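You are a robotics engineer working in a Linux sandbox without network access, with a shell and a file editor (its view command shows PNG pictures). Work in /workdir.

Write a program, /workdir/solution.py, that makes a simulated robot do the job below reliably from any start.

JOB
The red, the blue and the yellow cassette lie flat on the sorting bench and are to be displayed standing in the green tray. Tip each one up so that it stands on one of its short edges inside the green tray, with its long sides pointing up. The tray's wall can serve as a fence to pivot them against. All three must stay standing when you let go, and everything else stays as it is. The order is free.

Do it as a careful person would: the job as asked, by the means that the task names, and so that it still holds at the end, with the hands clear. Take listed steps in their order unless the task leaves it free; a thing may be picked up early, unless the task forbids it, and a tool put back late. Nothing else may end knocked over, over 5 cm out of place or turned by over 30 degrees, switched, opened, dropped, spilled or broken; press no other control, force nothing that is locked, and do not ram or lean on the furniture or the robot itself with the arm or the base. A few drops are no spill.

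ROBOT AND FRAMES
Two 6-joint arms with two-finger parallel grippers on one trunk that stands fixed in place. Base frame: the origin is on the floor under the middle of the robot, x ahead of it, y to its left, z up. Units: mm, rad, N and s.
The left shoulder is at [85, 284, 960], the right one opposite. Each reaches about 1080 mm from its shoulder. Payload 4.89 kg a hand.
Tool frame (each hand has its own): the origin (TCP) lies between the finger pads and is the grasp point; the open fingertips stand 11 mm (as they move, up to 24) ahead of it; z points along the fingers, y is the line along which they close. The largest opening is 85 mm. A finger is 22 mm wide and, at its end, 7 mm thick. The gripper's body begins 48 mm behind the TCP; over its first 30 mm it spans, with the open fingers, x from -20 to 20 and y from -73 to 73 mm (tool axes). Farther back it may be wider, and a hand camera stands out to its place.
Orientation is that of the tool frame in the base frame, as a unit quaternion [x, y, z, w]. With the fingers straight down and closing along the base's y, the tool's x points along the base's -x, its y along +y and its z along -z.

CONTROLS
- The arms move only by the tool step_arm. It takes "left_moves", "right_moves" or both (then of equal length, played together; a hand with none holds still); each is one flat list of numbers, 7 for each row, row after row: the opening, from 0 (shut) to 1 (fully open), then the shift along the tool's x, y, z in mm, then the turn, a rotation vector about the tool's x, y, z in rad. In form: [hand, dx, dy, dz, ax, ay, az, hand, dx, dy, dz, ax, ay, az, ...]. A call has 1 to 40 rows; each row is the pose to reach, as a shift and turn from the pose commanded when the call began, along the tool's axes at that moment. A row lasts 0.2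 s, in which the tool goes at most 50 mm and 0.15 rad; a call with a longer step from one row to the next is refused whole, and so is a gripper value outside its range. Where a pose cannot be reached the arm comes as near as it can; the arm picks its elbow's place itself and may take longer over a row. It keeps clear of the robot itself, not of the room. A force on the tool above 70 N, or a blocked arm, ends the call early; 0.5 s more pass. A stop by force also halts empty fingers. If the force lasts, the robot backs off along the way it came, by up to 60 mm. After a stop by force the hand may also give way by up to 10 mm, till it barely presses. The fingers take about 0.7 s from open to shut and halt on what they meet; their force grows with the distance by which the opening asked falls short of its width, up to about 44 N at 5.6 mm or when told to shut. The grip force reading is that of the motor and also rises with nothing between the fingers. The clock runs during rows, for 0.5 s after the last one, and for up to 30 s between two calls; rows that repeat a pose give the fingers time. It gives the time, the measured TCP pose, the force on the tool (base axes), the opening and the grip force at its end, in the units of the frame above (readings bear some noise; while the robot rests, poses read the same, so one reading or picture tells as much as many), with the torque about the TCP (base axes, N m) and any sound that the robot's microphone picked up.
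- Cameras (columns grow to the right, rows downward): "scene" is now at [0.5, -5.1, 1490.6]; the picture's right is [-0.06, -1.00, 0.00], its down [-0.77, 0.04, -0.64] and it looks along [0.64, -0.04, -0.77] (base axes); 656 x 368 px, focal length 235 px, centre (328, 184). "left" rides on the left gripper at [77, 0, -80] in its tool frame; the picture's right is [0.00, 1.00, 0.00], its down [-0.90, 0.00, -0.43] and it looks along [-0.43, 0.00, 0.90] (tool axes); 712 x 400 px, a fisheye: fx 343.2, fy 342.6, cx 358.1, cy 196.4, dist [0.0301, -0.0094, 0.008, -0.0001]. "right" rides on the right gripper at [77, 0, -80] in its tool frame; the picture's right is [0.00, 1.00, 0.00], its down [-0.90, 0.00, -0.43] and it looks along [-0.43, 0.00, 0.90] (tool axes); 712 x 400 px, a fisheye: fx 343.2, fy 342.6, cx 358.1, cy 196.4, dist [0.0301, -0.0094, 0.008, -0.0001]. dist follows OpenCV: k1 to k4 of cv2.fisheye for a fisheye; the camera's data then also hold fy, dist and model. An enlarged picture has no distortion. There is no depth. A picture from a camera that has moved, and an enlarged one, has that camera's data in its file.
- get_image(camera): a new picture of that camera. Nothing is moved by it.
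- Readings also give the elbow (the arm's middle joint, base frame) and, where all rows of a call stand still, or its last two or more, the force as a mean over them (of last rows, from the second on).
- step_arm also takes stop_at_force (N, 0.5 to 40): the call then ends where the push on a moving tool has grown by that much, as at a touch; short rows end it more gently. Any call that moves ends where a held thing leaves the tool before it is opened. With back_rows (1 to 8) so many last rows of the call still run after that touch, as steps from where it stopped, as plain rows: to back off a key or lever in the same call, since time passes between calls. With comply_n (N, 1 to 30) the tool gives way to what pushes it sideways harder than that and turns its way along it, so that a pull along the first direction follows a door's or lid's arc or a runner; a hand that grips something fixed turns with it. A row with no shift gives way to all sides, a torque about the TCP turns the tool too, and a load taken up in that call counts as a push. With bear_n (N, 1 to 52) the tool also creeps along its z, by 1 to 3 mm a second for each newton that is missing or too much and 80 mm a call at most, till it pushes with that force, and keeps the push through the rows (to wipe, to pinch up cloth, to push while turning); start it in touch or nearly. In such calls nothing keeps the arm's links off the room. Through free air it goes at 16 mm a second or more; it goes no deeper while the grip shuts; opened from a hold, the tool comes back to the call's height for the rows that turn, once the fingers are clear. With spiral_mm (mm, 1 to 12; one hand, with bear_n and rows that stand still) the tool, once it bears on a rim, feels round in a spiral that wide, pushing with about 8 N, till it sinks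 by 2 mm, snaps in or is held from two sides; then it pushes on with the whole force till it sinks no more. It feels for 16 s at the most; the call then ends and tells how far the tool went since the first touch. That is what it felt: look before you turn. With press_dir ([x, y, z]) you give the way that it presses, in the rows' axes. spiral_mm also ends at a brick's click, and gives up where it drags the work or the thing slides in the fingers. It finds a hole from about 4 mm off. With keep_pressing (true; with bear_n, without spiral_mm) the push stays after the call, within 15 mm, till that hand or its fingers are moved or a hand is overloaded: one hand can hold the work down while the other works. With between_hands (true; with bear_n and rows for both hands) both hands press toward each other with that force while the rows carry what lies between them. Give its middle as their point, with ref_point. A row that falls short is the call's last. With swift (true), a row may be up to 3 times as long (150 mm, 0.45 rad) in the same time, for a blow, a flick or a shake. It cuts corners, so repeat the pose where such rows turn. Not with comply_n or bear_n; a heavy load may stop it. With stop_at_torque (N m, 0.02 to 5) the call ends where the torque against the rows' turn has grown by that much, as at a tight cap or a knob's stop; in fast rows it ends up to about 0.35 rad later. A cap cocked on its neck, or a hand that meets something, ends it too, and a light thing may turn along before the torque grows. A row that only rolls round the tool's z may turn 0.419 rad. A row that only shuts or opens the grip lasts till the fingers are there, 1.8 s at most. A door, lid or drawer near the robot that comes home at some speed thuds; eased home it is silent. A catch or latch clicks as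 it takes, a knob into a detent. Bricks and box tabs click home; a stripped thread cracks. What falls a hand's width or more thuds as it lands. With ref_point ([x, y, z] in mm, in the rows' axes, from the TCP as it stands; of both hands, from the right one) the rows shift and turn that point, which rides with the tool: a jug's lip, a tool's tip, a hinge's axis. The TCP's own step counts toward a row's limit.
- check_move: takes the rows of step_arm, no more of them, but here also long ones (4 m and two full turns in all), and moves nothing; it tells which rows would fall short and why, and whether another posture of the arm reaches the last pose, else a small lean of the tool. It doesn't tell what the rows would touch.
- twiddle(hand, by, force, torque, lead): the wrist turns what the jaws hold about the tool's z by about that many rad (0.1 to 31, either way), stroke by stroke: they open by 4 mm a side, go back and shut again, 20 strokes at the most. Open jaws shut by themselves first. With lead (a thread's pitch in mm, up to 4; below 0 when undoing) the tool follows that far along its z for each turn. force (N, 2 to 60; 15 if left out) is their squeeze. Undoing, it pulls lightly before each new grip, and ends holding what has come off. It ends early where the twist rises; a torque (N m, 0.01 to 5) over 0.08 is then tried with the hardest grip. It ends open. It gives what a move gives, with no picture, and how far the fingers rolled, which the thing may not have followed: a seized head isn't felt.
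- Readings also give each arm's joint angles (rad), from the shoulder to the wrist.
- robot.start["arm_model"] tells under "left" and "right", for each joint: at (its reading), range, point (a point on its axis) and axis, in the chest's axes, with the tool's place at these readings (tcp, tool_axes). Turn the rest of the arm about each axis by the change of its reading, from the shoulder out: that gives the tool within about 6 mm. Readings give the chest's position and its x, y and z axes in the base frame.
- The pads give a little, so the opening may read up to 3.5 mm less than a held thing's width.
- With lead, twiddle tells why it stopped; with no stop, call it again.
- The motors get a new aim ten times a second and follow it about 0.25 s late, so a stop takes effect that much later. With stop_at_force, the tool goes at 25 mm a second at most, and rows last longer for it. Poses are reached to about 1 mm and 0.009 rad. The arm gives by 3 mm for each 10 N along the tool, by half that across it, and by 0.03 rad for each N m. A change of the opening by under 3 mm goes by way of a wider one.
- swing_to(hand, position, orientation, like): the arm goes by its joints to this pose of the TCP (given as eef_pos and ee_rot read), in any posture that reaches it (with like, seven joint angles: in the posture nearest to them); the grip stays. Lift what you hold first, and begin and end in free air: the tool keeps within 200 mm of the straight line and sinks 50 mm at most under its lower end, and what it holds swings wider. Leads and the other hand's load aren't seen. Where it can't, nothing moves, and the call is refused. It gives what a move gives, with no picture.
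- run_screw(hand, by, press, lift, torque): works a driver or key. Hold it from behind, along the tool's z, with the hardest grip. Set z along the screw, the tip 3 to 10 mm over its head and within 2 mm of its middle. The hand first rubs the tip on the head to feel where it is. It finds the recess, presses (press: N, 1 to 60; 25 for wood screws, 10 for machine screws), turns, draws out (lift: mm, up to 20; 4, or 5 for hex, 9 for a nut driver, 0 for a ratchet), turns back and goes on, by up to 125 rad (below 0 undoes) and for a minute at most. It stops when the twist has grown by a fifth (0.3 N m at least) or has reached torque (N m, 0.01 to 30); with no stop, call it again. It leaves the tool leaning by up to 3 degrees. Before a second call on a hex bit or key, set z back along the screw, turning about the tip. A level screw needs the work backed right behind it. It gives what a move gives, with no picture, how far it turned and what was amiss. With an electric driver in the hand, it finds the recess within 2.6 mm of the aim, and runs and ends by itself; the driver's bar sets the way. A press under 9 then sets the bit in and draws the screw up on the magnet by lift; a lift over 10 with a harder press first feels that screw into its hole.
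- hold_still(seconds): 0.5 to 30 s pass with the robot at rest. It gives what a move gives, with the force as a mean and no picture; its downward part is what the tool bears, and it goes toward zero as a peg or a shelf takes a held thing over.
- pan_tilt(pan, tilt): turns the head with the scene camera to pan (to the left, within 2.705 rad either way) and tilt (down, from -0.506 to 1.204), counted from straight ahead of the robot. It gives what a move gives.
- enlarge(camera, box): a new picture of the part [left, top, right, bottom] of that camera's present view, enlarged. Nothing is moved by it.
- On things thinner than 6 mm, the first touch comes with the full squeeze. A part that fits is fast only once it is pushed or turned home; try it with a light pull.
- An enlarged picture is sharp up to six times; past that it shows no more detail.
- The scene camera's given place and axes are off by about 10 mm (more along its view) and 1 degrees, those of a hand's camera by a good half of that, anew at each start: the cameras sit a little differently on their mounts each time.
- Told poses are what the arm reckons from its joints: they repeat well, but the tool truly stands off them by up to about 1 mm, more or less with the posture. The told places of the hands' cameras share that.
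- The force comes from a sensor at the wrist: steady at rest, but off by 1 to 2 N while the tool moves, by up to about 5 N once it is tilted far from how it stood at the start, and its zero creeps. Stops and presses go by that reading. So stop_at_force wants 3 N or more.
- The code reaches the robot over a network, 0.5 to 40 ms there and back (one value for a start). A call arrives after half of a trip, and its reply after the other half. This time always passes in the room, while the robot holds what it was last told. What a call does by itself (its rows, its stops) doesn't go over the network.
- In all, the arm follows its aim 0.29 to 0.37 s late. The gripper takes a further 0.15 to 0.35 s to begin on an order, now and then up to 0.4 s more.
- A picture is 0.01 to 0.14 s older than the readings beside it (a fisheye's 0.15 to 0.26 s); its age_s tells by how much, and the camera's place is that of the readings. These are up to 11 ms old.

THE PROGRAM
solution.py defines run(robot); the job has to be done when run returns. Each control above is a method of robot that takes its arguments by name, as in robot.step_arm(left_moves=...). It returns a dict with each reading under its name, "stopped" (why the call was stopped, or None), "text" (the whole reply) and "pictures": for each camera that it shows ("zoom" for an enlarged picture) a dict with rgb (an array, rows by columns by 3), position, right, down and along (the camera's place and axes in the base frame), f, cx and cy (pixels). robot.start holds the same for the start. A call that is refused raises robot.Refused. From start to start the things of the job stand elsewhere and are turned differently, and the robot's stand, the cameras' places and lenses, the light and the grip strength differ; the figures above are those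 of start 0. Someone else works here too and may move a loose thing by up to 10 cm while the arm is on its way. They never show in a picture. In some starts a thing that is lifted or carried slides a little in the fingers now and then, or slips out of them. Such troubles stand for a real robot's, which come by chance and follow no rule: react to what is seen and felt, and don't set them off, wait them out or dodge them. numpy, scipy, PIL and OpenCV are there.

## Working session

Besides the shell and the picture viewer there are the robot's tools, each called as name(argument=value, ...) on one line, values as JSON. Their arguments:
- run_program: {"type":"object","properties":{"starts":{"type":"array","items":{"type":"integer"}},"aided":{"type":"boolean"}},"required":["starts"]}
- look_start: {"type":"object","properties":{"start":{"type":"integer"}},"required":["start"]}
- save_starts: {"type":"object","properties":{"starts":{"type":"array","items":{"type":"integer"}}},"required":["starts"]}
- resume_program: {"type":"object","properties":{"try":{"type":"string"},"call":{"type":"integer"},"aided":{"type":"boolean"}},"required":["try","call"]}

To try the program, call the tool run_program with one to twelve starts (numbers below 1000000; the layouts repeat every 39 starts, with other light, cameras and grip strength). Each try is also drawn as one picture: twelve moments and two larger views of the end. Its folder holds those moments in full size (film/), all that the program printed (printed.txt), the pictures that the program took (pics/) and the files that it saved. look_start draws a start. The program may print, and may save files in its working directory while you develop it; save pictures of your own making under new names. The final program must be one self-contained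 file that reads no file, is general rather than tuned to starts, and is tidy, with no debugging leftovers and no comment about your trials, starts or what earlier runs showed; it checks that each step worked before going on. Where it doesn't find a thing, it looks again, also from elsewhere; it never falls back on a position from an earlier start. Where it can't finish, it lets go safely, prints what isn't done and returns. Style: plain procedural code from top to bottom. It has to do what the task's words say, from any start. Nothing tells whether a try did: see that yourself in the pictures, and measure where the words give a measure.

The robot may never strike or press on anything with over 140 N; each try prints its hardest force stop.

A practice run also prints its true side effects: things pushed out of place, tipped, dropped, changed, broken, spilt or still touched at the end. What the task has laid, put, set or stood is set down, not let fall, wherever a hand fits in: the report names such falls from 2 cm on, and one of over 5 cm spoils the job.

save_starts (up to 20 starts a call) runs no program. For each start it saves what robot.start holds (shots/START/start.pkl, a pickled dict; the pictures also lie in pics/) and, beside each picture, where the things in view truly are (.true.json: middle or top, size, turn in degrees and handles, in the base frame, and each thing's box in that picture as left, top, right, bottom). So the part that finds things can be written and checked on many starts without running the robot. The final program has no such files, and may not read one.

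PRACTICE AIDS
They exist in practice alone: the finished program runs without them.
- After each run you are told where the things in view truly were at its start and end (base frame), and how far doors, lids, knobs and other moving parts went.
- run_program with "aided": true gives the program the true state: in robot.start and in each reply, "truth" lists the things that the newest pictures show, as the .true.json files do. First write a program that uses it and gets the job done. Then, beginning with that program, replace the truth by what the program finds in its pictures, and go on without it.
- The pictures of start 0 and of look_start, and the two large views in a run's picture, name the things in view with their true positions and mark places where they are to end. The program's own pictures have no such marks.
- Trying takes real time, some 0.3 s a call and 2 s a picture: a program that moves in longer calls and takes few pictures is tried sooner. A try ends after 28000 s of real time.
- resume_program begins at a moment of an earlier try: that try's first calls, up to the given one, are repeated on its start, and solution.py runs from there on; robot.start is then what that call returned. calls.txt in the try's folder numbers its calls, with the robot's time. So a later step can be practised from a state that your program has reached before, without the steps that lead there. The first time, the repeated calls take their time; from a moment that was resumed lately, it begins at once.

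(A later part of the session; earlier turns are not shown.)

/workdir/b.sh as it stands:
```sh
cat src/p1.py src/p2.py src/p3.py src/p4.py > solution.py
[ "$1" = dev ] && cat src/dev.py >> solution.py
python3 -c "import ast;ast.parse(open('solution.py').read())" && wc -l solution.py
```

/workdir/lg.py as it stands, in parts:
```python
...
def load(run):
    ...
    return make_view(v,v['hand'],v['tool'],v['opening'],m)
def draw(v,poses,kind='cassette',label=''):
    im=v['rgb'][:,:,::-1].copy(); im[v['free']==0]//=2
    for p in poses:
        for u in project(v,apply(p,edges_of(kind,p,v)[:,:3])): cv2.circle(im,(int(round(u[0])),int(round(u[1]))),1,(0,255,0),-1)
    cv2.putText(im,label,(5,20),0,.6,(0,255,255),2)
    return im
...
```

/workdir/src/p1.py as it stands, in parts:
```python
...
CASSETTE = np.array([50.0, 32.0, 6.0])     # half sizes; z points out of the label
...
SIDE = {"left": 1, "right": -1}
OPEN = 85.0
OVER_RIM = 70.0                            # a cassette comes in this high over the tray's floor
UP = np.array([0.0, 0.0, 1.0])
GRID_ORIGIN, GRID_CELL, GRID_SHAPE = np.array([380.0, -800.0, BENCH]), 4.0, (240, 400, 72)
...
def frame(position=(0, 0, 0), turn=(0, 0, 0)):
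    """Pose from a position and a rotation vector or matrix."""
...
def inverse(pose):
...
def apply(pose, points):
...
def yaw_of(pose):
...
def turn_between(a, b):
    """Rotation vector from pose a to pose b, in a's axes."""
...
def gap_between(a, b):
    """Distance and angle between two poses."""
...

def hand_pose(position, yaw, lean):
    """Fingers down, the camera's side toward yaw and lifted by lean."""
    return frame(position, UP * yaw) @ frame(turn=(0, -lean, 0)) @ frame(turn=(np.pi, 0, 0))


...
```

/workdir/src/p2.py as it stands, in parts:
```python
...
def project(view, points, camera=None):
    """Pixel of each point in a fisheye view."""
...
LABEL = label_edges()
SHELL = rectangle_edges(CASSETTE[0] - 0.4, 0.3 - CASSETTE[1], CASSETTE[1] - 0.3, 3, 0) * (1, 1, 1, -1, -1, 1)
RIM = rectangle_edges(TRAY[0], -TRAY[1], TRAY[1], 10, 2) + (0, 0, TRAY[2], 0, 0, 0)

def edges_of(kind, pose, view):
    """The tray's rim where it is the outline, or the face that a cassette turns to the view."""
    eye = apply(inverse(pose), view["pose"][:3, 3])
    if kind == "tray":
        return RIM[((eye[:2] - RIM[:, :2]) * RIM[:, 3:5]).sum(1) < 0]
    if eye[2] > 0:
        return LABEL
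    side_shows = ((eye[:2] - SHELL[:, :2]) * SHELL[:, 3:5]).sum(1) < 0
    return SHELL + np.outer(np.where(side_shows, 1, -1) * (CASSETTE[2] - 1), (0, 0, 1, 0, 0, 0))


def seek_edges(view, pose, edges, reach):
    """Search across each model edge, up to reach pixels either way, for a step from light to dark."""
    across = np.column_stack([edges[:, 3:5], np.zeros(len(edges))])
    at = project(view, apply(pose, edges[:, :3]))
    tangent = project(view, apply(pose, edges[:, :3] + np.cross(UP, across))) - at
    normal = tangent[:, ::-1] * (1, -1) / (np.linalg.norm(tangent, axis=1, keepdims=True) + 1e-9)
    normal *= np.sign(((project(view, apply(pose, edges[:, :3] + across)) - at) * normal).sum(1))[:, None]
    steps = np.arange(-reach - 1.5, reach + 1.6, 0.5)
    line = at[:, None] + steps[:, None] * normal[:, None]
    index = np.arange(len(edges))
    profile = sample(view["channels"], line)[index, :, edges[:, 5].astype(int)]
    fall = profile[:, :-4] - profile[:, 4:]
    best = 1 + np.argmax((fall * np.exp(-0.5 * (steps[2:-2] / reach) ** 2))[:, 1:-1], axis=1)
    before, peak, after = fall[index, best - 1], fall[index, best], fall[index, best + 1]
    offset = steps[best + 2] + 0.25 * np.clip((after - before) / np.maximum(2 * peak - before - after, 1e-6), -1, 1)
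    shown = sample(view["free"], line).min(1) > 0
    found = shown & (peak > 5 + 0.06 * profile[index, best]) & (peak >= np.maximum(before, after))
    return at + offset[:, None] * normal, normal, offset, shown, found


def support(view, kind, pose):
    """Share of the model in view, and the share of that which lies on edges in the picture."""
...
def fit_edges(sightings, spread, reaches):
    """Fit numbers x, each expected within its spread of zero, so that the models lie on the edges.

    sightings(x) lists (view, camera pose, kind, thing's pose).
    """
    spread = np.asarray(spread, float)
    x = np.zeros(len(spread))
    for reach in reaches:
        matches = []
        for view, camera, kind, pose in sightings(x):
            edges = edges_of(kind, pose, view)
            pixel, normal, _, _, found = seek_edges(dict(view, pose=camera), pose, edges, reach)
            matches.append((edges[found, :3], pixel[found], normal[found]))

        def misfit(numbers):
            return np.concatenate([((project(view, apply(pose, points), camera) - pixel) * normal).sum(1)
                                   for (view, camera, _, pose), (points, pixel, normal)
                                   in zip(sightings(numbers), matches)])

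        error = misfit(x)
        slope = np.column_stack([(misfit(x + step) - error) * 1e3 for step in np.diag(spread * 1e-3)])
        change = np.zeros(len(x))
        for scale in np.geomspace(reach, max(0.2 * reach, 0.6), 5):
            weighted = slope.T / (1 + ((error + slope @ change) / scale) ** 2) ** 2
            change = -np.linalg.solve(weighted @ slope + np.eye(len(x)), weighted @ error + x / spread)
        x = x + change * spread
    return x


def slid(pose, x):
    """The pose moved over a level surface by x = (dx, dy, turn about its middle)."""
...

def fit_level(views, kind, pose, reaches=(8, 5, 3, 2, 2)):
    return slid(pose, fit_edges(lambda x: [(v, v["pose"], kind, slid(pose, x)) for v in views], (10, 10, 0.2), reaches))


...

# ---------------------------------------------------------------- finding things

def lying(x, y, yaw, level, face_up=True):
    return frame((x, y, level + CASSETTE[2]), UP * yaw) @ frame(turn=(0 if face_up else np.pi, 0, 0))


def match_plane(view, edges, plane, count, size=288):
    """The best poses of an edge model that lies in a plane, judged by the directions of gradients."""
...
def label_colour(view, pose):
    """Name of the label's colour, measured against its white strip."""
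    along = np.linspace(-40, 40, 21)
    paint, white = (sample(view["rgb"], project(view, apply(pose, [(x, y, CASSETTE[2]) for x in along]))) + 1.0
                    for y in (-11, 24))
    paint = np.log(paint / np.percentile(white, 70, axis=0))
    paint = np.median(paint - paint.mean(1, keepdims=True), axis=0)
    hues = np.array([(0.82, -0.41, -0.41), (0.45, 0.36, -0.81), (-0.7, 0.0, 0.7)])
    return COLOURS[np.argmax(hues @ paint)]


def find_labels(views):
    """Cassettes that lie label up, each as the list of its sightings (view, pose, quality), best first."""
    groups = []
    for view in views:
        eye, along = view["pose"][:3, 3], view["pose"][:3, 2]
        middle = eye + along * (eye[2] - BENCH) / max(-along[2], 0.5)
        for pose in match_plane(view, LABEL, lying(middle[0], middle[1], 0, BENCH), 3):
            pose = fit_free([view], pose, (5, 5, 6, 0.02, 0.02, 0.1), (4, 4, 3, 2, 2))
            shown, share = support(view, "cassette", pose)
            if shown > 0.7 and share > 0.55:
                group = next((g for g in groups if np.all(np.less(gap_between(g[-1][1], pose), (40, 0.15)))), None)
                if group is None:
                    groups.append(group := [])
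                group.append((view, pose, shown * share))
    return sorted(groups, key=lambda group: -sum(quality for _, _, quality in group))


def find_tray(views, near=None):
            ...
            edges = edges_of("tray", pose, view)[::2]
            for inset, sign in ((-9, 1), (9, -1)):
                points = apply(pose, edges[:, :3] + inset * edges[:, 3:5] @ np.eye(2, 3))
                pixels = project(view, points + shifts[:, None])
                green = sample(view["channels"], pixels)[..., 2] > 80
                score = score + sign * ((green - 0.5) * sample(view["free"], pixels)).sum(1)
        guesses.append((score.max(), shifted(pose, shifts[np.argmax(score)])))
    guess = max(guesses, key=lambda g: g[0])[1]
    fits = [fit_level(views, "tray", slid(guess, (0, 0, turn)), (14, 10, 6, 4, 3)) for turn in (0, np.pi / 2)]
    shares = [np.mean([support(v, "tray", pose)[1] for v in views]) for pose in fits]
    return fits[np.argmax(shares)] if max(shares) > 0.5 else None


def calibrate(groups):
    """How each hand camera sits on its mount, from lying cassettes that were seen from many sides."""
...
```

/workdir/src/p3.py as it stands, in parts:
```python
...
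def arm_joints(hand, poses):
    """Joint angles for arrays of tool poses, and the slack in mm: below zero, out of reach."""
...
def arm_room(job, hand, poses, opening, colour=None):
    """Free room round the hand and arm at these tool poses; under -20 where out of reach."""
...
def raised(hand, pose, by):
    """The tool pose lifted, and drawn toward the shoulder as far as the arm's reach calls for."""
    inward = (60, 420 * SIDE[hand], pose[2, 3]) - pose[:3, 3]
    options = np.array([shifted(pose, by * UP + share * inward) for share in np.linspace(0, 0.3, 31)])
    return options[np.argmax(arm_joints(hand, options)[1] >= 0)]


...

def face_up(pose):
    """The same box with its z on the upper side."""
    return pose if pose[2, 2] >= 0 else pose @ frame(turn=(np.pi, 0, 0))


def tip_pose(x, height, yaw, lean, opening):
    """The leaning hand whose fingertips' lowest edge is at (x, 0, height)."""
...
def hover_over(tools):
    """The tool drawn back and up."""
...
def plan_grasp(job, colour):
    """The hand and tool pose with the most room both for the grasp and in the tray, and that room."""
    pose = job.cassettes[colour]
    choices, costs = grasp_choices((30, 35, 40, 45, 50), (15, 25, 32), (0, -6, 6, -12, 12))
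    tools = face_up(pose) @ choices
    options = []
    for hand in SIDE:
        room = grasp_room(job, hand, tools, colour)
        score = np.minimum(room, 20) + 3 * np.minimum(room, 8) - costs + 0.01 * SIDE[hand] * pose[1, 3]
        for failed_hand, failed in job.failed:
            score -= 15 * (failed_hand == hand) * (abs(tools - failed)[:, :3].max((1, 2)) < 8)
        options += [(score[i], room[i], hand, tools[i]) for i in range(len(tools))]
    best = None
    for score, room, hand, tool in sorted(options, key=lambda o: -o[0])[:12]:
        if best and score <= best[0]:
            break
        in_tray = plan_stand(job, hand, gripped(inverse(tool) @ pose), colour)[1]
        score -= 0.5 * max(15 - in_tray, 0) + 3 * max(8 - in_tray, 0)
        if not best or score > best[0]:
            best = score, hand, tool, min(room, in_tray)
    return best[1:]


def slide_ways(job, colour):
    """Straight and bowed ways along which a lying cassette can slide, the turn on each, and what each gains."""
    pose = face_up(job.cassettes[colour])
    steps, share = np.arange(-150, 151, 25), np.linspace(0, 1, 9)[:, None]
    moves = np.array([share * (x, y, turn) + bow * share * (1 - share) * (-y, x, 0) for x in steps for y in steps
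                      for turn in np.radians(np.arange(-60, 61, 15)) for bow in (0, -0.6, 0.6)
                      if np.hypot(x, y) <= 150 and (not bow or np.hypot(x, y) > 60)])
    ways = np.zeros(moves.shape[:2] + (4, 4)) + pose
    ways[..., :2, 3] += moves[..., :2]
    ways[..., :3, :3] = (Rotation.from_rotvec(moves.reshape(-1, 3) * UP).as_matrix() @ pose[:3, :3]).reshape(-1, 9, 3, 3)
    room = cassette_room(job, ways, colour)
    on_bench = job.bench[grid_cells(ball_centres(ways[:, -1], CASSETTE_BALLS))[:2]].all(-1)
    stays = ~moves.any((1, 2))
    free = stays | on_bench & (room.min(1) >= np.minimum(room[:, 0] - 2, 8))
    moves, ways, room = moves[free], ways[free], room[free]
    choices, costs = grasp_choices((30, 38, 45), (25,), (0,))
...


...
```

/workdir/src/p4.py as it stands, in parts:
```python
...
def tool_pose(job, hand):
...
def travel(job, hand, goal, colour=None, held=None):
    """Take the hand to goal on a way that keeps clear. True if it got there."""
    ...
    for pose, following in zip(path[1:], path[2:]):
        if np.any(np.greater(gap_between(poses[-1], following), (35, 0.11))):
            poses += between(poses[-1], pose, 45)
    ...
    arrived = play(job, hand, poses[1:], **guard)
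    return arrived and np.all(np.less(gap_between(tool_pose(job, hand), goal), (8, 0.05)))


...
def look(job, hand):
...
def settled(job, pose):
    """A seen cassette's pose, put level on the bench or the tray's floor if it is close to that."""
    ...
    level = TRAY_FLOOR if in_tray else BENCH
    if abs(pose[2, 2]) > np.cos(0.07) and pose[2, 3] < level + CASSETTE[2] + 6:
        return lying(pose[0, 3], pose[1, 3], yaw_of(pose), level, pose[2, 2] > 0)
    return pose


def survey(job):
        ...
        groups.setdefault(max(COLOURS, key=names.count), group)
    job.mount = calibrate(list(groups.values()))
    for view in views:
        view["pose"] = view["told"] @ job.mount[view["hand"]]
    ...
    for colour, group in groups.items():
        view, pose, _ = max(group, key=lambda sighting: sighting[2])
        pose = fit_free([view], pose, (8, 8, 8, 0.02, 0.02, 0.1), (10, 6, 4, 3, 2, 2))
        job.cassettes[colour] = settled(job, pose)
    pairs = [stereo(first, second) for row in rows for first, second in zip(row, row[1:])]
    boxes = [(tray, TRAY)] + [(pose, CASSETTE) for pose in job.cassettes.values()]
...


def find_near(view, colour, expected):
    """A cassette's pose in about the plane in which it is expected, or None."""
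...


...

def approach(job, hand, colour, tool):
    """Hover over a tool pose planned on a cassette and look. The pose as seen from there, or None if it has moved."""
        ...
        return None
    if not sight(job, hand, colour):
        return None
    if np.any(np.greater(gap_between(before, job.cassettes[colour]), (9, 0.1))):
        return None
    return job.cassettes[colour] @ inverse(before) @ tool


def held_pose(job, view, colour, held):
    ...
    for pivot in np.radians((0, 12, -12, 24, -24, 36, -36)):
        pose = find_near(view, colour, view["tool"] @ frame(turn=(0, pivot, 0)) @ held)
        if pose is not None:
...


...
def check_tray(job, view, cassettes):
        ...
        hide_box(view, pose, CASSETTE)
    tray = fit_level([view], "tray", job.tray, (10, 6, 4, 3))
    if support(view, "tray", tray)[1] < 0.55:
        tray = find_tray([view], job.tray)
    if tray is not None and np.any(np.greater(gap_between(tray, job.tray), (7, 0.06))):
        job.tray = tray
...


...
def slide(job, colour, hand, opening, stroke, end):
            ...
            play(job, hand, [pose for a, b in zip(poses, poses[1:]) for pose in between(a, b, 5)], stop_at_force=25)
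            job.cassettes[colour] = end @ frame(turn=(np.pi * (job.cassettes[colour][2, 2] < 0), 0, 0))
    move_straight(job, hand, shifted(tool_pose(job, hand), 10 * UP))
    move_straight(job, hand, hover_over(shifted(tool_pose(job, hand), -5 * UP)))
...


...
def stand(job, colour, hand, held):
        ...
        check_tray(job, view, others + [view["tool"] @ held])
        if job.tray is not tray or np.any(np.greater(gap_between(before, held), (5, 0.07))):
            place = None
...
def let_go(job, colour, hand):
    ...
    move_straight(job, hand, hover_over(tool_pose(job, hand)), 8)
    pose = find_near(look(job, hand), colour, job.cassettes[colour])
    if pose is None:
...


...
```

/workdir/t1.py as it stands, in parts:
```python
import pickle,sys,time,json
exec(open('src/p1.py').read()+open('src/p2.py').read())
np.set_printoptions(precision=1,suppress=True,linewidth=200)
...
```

```bash
cd /workdir && python3 - <<'EOF'
p=open('src/p2.py').read()
old=p[p.index("def edges_of"):p.index("def seek_edges")]
new='''def edges_of(kind, pose, view):
    """The edges that a view can show of the "tray", or of a cassette's "label" or "shell"."""
    eye = apply(inverse(pose), view["pose"][:3, 3])
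    if kind == "tray":
        return RIM[((eye[:2] - RIM[:, :2]) * RIM[:, 3:5]).sum(1) < 0]
    if kind == "label":
        return LABEL
    side_shows = ((eye[:2] - SHELL[:, :2]) * SHELL[:, 3:5]).sum(1) < 0
    return SHELL + np.outer(np.where(side_shows, -1, 1) * np.sign(eye[2]), (0, 0, CASSETTE[2] - 1, 0, 0, 0))


'''
p=p.replace(old,new)
old=p[p.index("def fit_level"):p.index("# ---------------------------------------------------------------- finding things")]
new='''def fit_level(views, kinds, pose, reaches):
    """A thing's pose on the level surface on which it lies."""
    def sightings(x):
        return [(view, kind, slid(pose, x)) for view in views for kind in kinds]

    return slid(pose, fit_edges(sightings, (10, 10, 0.2), reaches))


def fit_free(view, kinds, pose, spread, reaches):
    """A cassette's pose with all six freedoms; spread is for shifts along and turns about its axes."""
    x = fit_edges(lambda x: [(view, kind, pose @ frame(x[:3], x[3:])) for kind in kinds], spread, reaches)
    return pose @ frame(x[:3], x[3:])


'''
p=p.replace(old,new)
p=p.replace("sightings(x) lists (view, camera pose, kind, thing's pose).","sightings(x) lists (view, kind of model, its pose).")
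p=p.replace("for view, camera, kind, pose in sightings(x):","for view, kind, pose in sightings(x):")
p=p.replace("seek_edges(dict(view, pose=camera), pose, edges, reach)","seek_edges(view, pose, edges, reach)")
p=p.replace("""((project(view, apply(pose, points), camera) - pixel) * normal).sum(1)
                                   for (view, camera, _, pose), (points, pixel, normal)
                                   in zip(sightings(numbers), matches)])""","""((project(view, apply(pose, points)) - pixel) * normal).sum(1)
                                   for (view, _, pose), (points, pixel, normal) in zip(sightings(numbers), matches)])""")
p=p.replace('''fit_free([view], pose, (5, 5, 6''','''fit_free(view, ["label"], pose, (5, 5, 6''')
p=p.replace('''support(view, "cassette", pose)''','''support(view, "label", pose)''')
p=p.replace('''fit_level(views, "tray",''','''fit_level(views, ["tray"],''')
open('src/p2.py','w').write(p)
p=open('src/p4.py').read()
p=p.replace('''fit_level([view], "tray",''','''fit_level([view], ["tray"],''')
open('src/p4.py','w').write(p)
s=open('lg.py').read().replace("kind='cassette'","kind='label'")
open('lg.py','w').write(s)
EOF
cat > t12.py <<'EOF'
from lg import *
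rng=np.random.default_rng(0)
for run in sys.argv[1:]:
    L=load(run)
    for i in range(26,len(L['views'])):
        v=view(L,i)
        for t in L['views'][i]['truth']:
            if t['name']!='cassette' or t['tilt']>3 or np.linalg.norm(t['centre']-v['tool'][:3,3])>240: continue
            e=lying(*t['centre'][:2],np.radians(t['yaw']),800)
            if support(v,'label',e)[0]<0.5: continue
            g=slid(e,rng.normal(0,1,3)*(2,2,0.015))
            out=f"{run[4:]} {i} "
            for kinds in (['label'],['shell'],['label','shell']):
                p=fit_free(v,kinds,g,(5,5,3,0.02,0.02,0.1),(8,5,3,2,2))
                d=(p-e)[:3,3]
                out+=f" | {d[0]:4.1f} {d[1]:4.1f} {d[2]:4.1f} {np.degrees(turn_between(e,p)[2]):4.1f} L{support(v,'label',p)[1]:.2f} S{support(v,'shell',p)[1]:.2f}"
            print(out)
EOF
python3 t12.py 008_start0 008_start20 008_start21 008_start4
```

```text
start0 26  |  0.6 -1.1  3.8  1.4 L0.43 S0.44 | -0.4  1.3 -0.5 -0.2 L0.43 S0.91 | -0.3  1.3 -0.2 -0.2 L0.46 S0.88
start0 27  |  1.8 -0.5  5.7 -0.2 L0.32 S0.02 | -0.2  0.6  6.2 -0.1 L0.09 S0.82 | -0.2  0.6  6.2 -0.1 L0.09 S0.85
start0 28  |  0.7  1.2 -0.7  0.2 L0.78 S0.91 |  0.4  1.4 -0.3  0.4 L0.74 S0.94 |  0.5  1.3 -0.1  0.3 L0.76 S0.91
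start0 29  | -1.2  3.3  0.0  0.4 L0.50 S0.27 |  1.1  3.2 -1.0  1.2 L0.48 S0.44 |  0.9  2.9 -0.9  1.1 L0.54 S0.37
start0 30  | -4.7 -0.4  0.0 -1.1 L0.00 S0.03 | -4.9  1.1 -0.0  0.7 L0.00 S0.17 | -4.9  1.1 -0.0  0.7 L0.00 S0.17
start0 31  | -0.3  2.2 -0.4  0.5 L0.54 S0.19 | -9.1  2.3 -5.6  1.1 L0.10 S0.30 | -6.0  3.0  2.1  1.2 L0.55 S0.34
start0 32  |  0.8  3.6  3.0 -2.9 L0.31 S0.40 |  1.0  1.0 -0.7 -0.6 L0.32 S0.95 |  1.0  0.9 -0.8 -0.7 L0.33 S0.94
start0 33  |  3.2  3.1  0.0 -0.3 L0.18 S0.01 |  1.6  0.6  6.5 -0.6 L0.00 S0.81 |  1.6  0.6  6.6 -0.7 L0.00 S0.81
start20 26  | -0.4 -0.3  1.1  0.1 L0.83 S0.55 | -1.2 -0.0  0.6 -0.0 L0.26 S0.91 | -0.4 -0.1  0.6  0.4 L0.72 S0.55
start20 27  | -0.6  0.2 -0.2  0.2 L0.73 S0.56 | -1.5  0.4 -0.3  0.1 L0.33 S0.93 | -0.7  0.3 -0.5  0.6 L0.66 S0.57
start20 28  | -0.3 -0.7 -0.4  0.4 L0.60 S0.66 | -0.5 -0.1 -0.2 -0.3 L0.52 S0.78 | -0.2 -0.3  0.4  0.3 L0.59 S0.75
start20 29  | -0.2 -0.2 -0.3  0.2 L0.51 S0.77 | -0.0  0.6  3.6  0.4 L0.47 S0.89 | -0.0  0.5  3.5  0.3 L0.53 S0.86
start20 30  | -0.5 -0.5 -0.0  0.2 L0.62 S0.64 | -0.3  0.0  0.6  0.7 L0.52 S0.74 | -0.5 -0.1  0.6  0.2 L0.64 S0.73
start20 31  | -0.3 -1.0 -0.6  0.2 L0.62 S0.71 | -0.1 -0.6 -0.2  0.7 L0.51 S0.74 | -0.2 -0.7 -0.2  0.2 L0.64 S0.76
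start20 32  |  0.1 -1.8  0.4 -0.4 L0.68 S0.72 | -0.2 -1.3  0.3 -0.3 L0.55 S0.75 | -0.1 -1.5  0.4 -0.5 L0.65 S0.84
start20 33  |  0.5  0.2  0.2 -0.4 L0.75 S0.54 | -0.2  0.9  0.7 -0.2 L0.65 S0.77 | -0.1  0.8  0.7 -0.3 L0.68 S0.78
start20 37  |  2.3  2.7  3.9 -0.5 L0.44 S0.29 |  0.4  0.9 -0.6  0.5 L0.49 S0.88 |  0.4  0.9 -0.6  0.5 L0.52 S0.92
start20 38  |  1.7  0.3  4.7 -0.6 L0.37 S0.51 |  0.3  0.0  3.8  0.5 L0.35 S0.80 |  0.3  0.0  3.5  0.5 L0.35 S0.84
start20 39  |  1.9 -0.6 -0.8 -0.4 L0.80 S0.65 |  2.6 -0.5 -0.2  0.1 L0.74 S0.92 |  2.2 -0.5 -0.3 -0.1 L0.80 S0.84
start21 26  | -0.7 -2.0  0.6 -0.8 L0.71 S0.59 | -0.6 -1.3  1.9 -0.9 L0.44 S0.78 | -0.6 -1.8  1.8 -0.6 L0.68 S0.75
start21 27  |  0.3 -3.0  1.5 -0.7 L0.51 S0.73 |  0.3 -2.5  1.4 -0.7 L0.41 S0.86 |  0.3 -2.8  1.7 -0.7 L0.49 S0.85
start21 28  |  0.4 -2.9  0.6 -0.7 L0.49 S0.60 |  0.9 -2.3  5.4 -0.7 L0.48 S0.87 |  0.7 -2.4  5.3 -0.8 L0.43 S0.88
start21 29  | -1.0  4.3  5.3  0.7 L0.41 S0.55 | -0.1  1.9  1.7  0.4 L0.54 S0.91 | -0.2  1.9  1.9  0.3 L0.55 S0.94
start21 30  | -1.4  0.8  1.7  5.4 L0.27 S0.15 |  0.8  1.8  1.7  0.1 L0.64 S0.72 |  0.7  0.6  0.9 -0.4 L0.83 S0.56
start21 32  |  2.0 -1.2  0.0  1.6 L0.00 S0.01 | -0.2  4.5  0.2 -0.7 L0.00 S0.12 | -0.2  4.5  0.2 -0.7 L0.00 S0.12
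start21 34  | -4.6 -0.5  7.0 -0.6 L0.26 S0.38 | -1.6 -1.3  2.2 -0.3 L0.20 S0.93 | -1.6 -1.4  2.2 -0.3 L0.20 S0.93
start21 35  |  2.0  2.0  0.1 -0.1 L0.18 S0.13 | -1.4 -1.6  7.6 -0.4 L0.10 S0.88 | -1.4 -1.4  8.4 -0.4 L0.15 S0.84
start4 26  | -1.9  0.4 -0.8 -0.0 L0.88 S0.64 | -2.3  1.0 -1.0 -0.1 L0.64 S0.94 | -1.8  0.7 -1.0  0.1 L0.93 S0.74
start4 27  | -1.1  0.8 -1.2 -0.7 L0.88 S0.81 | -1.5  1.4 -0.5 -0.8 L0.73 S0.94 | -1.2  1.1 -0.7 -0.7 L0.88 S0.86
start4 29  | -0.8  1.5 -0.1 -0.5 L0.64 S0.80 | -0.6  1.9  0.1 -0.0 L0.62 S0.94 | -0.6  1.8  0.3 -0.1 L0.57 S0.87
start4 33  | -0.9  0.3  0.3 -0.3 L0.64 S0.92 | -0.7  0.1  0.4 -0.1 L0.59 S0.97 | -0.7  0.1  0.6 -0.2 L0.63 S0.96
start4 34  | -1.1  0.9  0.2 -0.1 L0.55 S0.69 | -0.7  0.4  4.8 -0.0 L0.49 S0.84 | -0.8  0.5  4.4 -0.2 L0.52 S0.81
start4 35  | -2.4  1.1 -0.5  0.1 L0.90 S0.71 | -2.3  1.1 -0.6  0.9 L0.86 S0.84 | -2.4  1.1 -0.7  0.4 L0.88 S0.78
start4 36  | -0.6  0.4 -0.6 -0.1 L0.71 S0.91 | -0.2  0.2  0.2  0.1 L0.68 S0.93 | -0.3  0.2  0.5 -0.0 L0.71 S0.89
```

```bash
cd /workdir && python3 - <<'EOF'
p=open('src/p4.py').read()
old=p[p.index("def find_near"):p.index("def approach")]
new='''def refind(view, guess):
    """A cassette's pose close to a guess, and how well its label or its outline shows there: 1 and over is sure."""
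    if apply(inverse(guess), view["pose"][:3, 3])[2] < 0:
        guess = guess @ frame(turn=(np.pi, 0, 0))
    pose = fit_free(view, ["label", "shell"], guess, (5, 5, 3, 0.03, 0.03, 0.1), (10, 7, 5, 3, 2, 2))
    (shown, label), (_, shell) = (support(view, kind, pose) for kind in ("label", "shell"))
    return pose, max(label / 0.5, shell / 0.7) * (shown > 0.4)


def find_near(job, view, colour, expected):
    """A cassette's pose in about the plane in which it is expected, or None."""
    pose, surety = refind(view, expected)
    if surety >= 1.2:
        return pose
    fits = [(pose, surety)] + [refind(view, guess) for edges in (LABEL, SHELL + (0, 0, CASSETTE[2], 0, 0, 0))
                               for guess in match_plane(view, edges, pose, 3, 144)]
    others = [other for name, other in job.cassettes.items() if name != colour]
    fits = [fit for fit in fits if fit[1] >= 1 and all(gap_between(fit[0], other)[0] > 15 for other in others)]
    return max(fits, key=lambda fit: fit[1])[0] if fits else None


def lookouts(job, hand, target, leans=(0.9, -0.25)):
    """Tool poses from which the camera sees a point aslant, out of the glare: the nearest, then from other sides."""
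    poses = np.array([hand_pose(target, yaw, lean) @ frame((12, 0, -237))
                      for yaw in np.radians(np.arange(0, 360, 15)) for lean in leans])
    poses = poses[arm_room(job, hand, poses, OPEN) > 25]
    way = abs(arm_joints(hand, poses)[0] - arm_joints(hand, tool_pose(job, hand))[0]).sum(1)
    chosen = []
    for pose in poses[np.argsort(way)]:
        if all(np.linalg.norm(apply(pose, CAMERA) - apply(other, CAMERA)) > 200 for other in chosen):
            chosen.append(pose)
    return chosen


def sight(job, hand, colour):
    """Find a cassette again, from here or else from elsewhere. Forget its place if it isn't seen."""
    expected = job.cassettes[colour]
    pose = find_near(job, look(job, hand), colour, expected)
    for lookout in lookouts(job, hand, expected[:3, 3])[:2]:
        if pose is None and travel(job, hand, lookout):
            pose = find_near(job, look(job, hand), colour, expected)
    if pose is None:
        del job.cassettes[colour]
        return False
    job.cassettes[colour] = settled(job, pose)
    return True


'''
p=p.replace(old,new)
p=p.replace('''    if not sight(job, hand, colour):
        return None
    if np.any(np.greater(gap_between(before, job.cassettes[colour]), (9, 0.1))):
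        return None
''','''    if not sight(job, hand, colour) or differ(before, job.cassettes[colour], 9, 0.1):
        return None
    if differ(tool_pose(job, hand), hover_over(tool), 8, 0.05) and not travel(job, hand, hover_over(tool)):
        return None
''')
p=p.replace("pose = find_near(view, colour, view[","pose = find_near(job, view, colour, view[")
p=p.replace("pose = find_near(look(job, hand), colour, job.cassettes[colour])","pose = find_near(job, look(job, hand), colour, job.cassettes[colour])")
p=p.replace('''pose = fit_free([view], pose, (8, 8, 8, 0.02, 0.02, 0.1), (10, 6, 4, 3, 2, 2))''','''pose = fit_free(view, ["label"], pose, (8, 8, 8, 0.02, 0.02, 0.1), (10, 6, 4, 3, 2, 2))''')
p=p.replace("np.any(np.greater(gap_between(poses[-1], following), (35, 0.11)))","differ(poses[-1], following, 35, 0.11)")
p=p.replace("np.all(np.less(gap_between(tool_pose(job, hand), goal), (8, 0.05)))","not differ(tool_pose(job, hand), goal, 8, 0.05)")
p=p.replace("np.any(np.greater(gap_between(tray, job.tray), (7, 0.06)))","differ(tray, job.tray, 7, 0.06)")
p=p.replace("np.any(np.greater(gap_between(before, held), (5, 0.07)))","differ(before, held, 5, 0.07)")
p=p.replace('''            job.cassettes[colour] = end @ frame(turn=(np.pi * (job.cassettes[colour][2, 2] < 0), 0, 0))
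''','''            job.cassettes[colour] = end
''')
p=p.replace('''    if abs(pose[2, 2]) > np.cos(0.07) and pose[2, 3] < level + CASSETTE[2] + 6:
        return lying(pose[0, 3], pose[1, 3], yaw_of(pose), level, pose[2, 2] > 0)
''','''    if pose[2, 2] > np.cos(0.07) and pose[2, 3] < level + CASSETTE[2] + 6:
        return lying(pose[0, 3], pose[1, 3], yaw_of(pose), level)
''')
p=p.replace('''        view, pose, _ = max(group, key=lambda sighting: sighting[2])
        pose = fit_free(view, ["label"], pose, (8, 8, 8, 0.02, 0.02, 0.1), (10, 6, 4, 3, 2, 2))
        job.cassettes[colour] = settled(job, pose)
''','''        view, pose, _ = max(group, key=lambda sighting: sighting[2])
        job.cassettes[colour] = settled(job, view["pose"] @ inverse(view["told"] @ before[view["hand"]]) @ pose)
''')
p=p.replace('''    job.mount = calibrate(list(groups.values()))
''','''    before, job.mount = job.mount, calibrate(list(groups.values()))
''')
open('src/p4.py','w').write(p)
p=open('src/p2.py').read()
p=p.replace('''def lying(x, y, yaw, level, face_up=True):
    return frame((x, y, level + CASSETTE[2]), UP * yaw) @ frame(turn=(0 if face_up else np.pi, 0, 0))
''','''def lying(x, y, yaw, level):
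    return frame((x, y, level + CASSETTE[2]), UP * yaw)
''')
p=p.replace("np.all(np.less(gap_between(g[-1][1], pose), (40, 0.15)))","not differ(g[-1][1], pose, 40, 0.15)")
p=p.replace('''    paint = np.median(paint - paint.mean(1, keepdims=True), axis=0)
''','''    paint = (paint - paint.mean(1, keepdims=True)).mean(0)
''')
open('src/p2.py','w').write(p)
p=open('src/p1.py').read()
p=p.replace('''def hand_pose(''','''def differ(a, b, length, angle):
    return np.any(np.greater(gap_between(a, b), (length, angle)))


def hand_pose(''')
p=p.replace('''OPEN = 85.0
''','''OPEN = 85.0
CAMERA = np.array([77.0, 0.0, -80.0])      # in the tool frame
''')
open('src/p1.py','w').write(p)
p=open('src/p3.py').read()
p=p.replace("arm_joints(hand, options)[1] >= 0)]","arm_joints(hand, options)[1] >= 3)]")
p=p.replace('''def face_up(pose):
    """The same box with its z on the upper side."""
    return pose if pose[2, 2] >= 0 else pose @ frame(turn=(np.pi, 0, 0))


''','').replace("face_up(pose) @","pose @").replace("face_up(job.cassettes[colour])","job.cassettes[colour]")
open('src/p3.py','w').write(p)
EOF
sh b.sh dev; grep -n "face_up\|camera=None\|camera)" src/*.py
```

```text
1112 solution.py
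src/p2.py:25:def project(view, points, camera=None):
```

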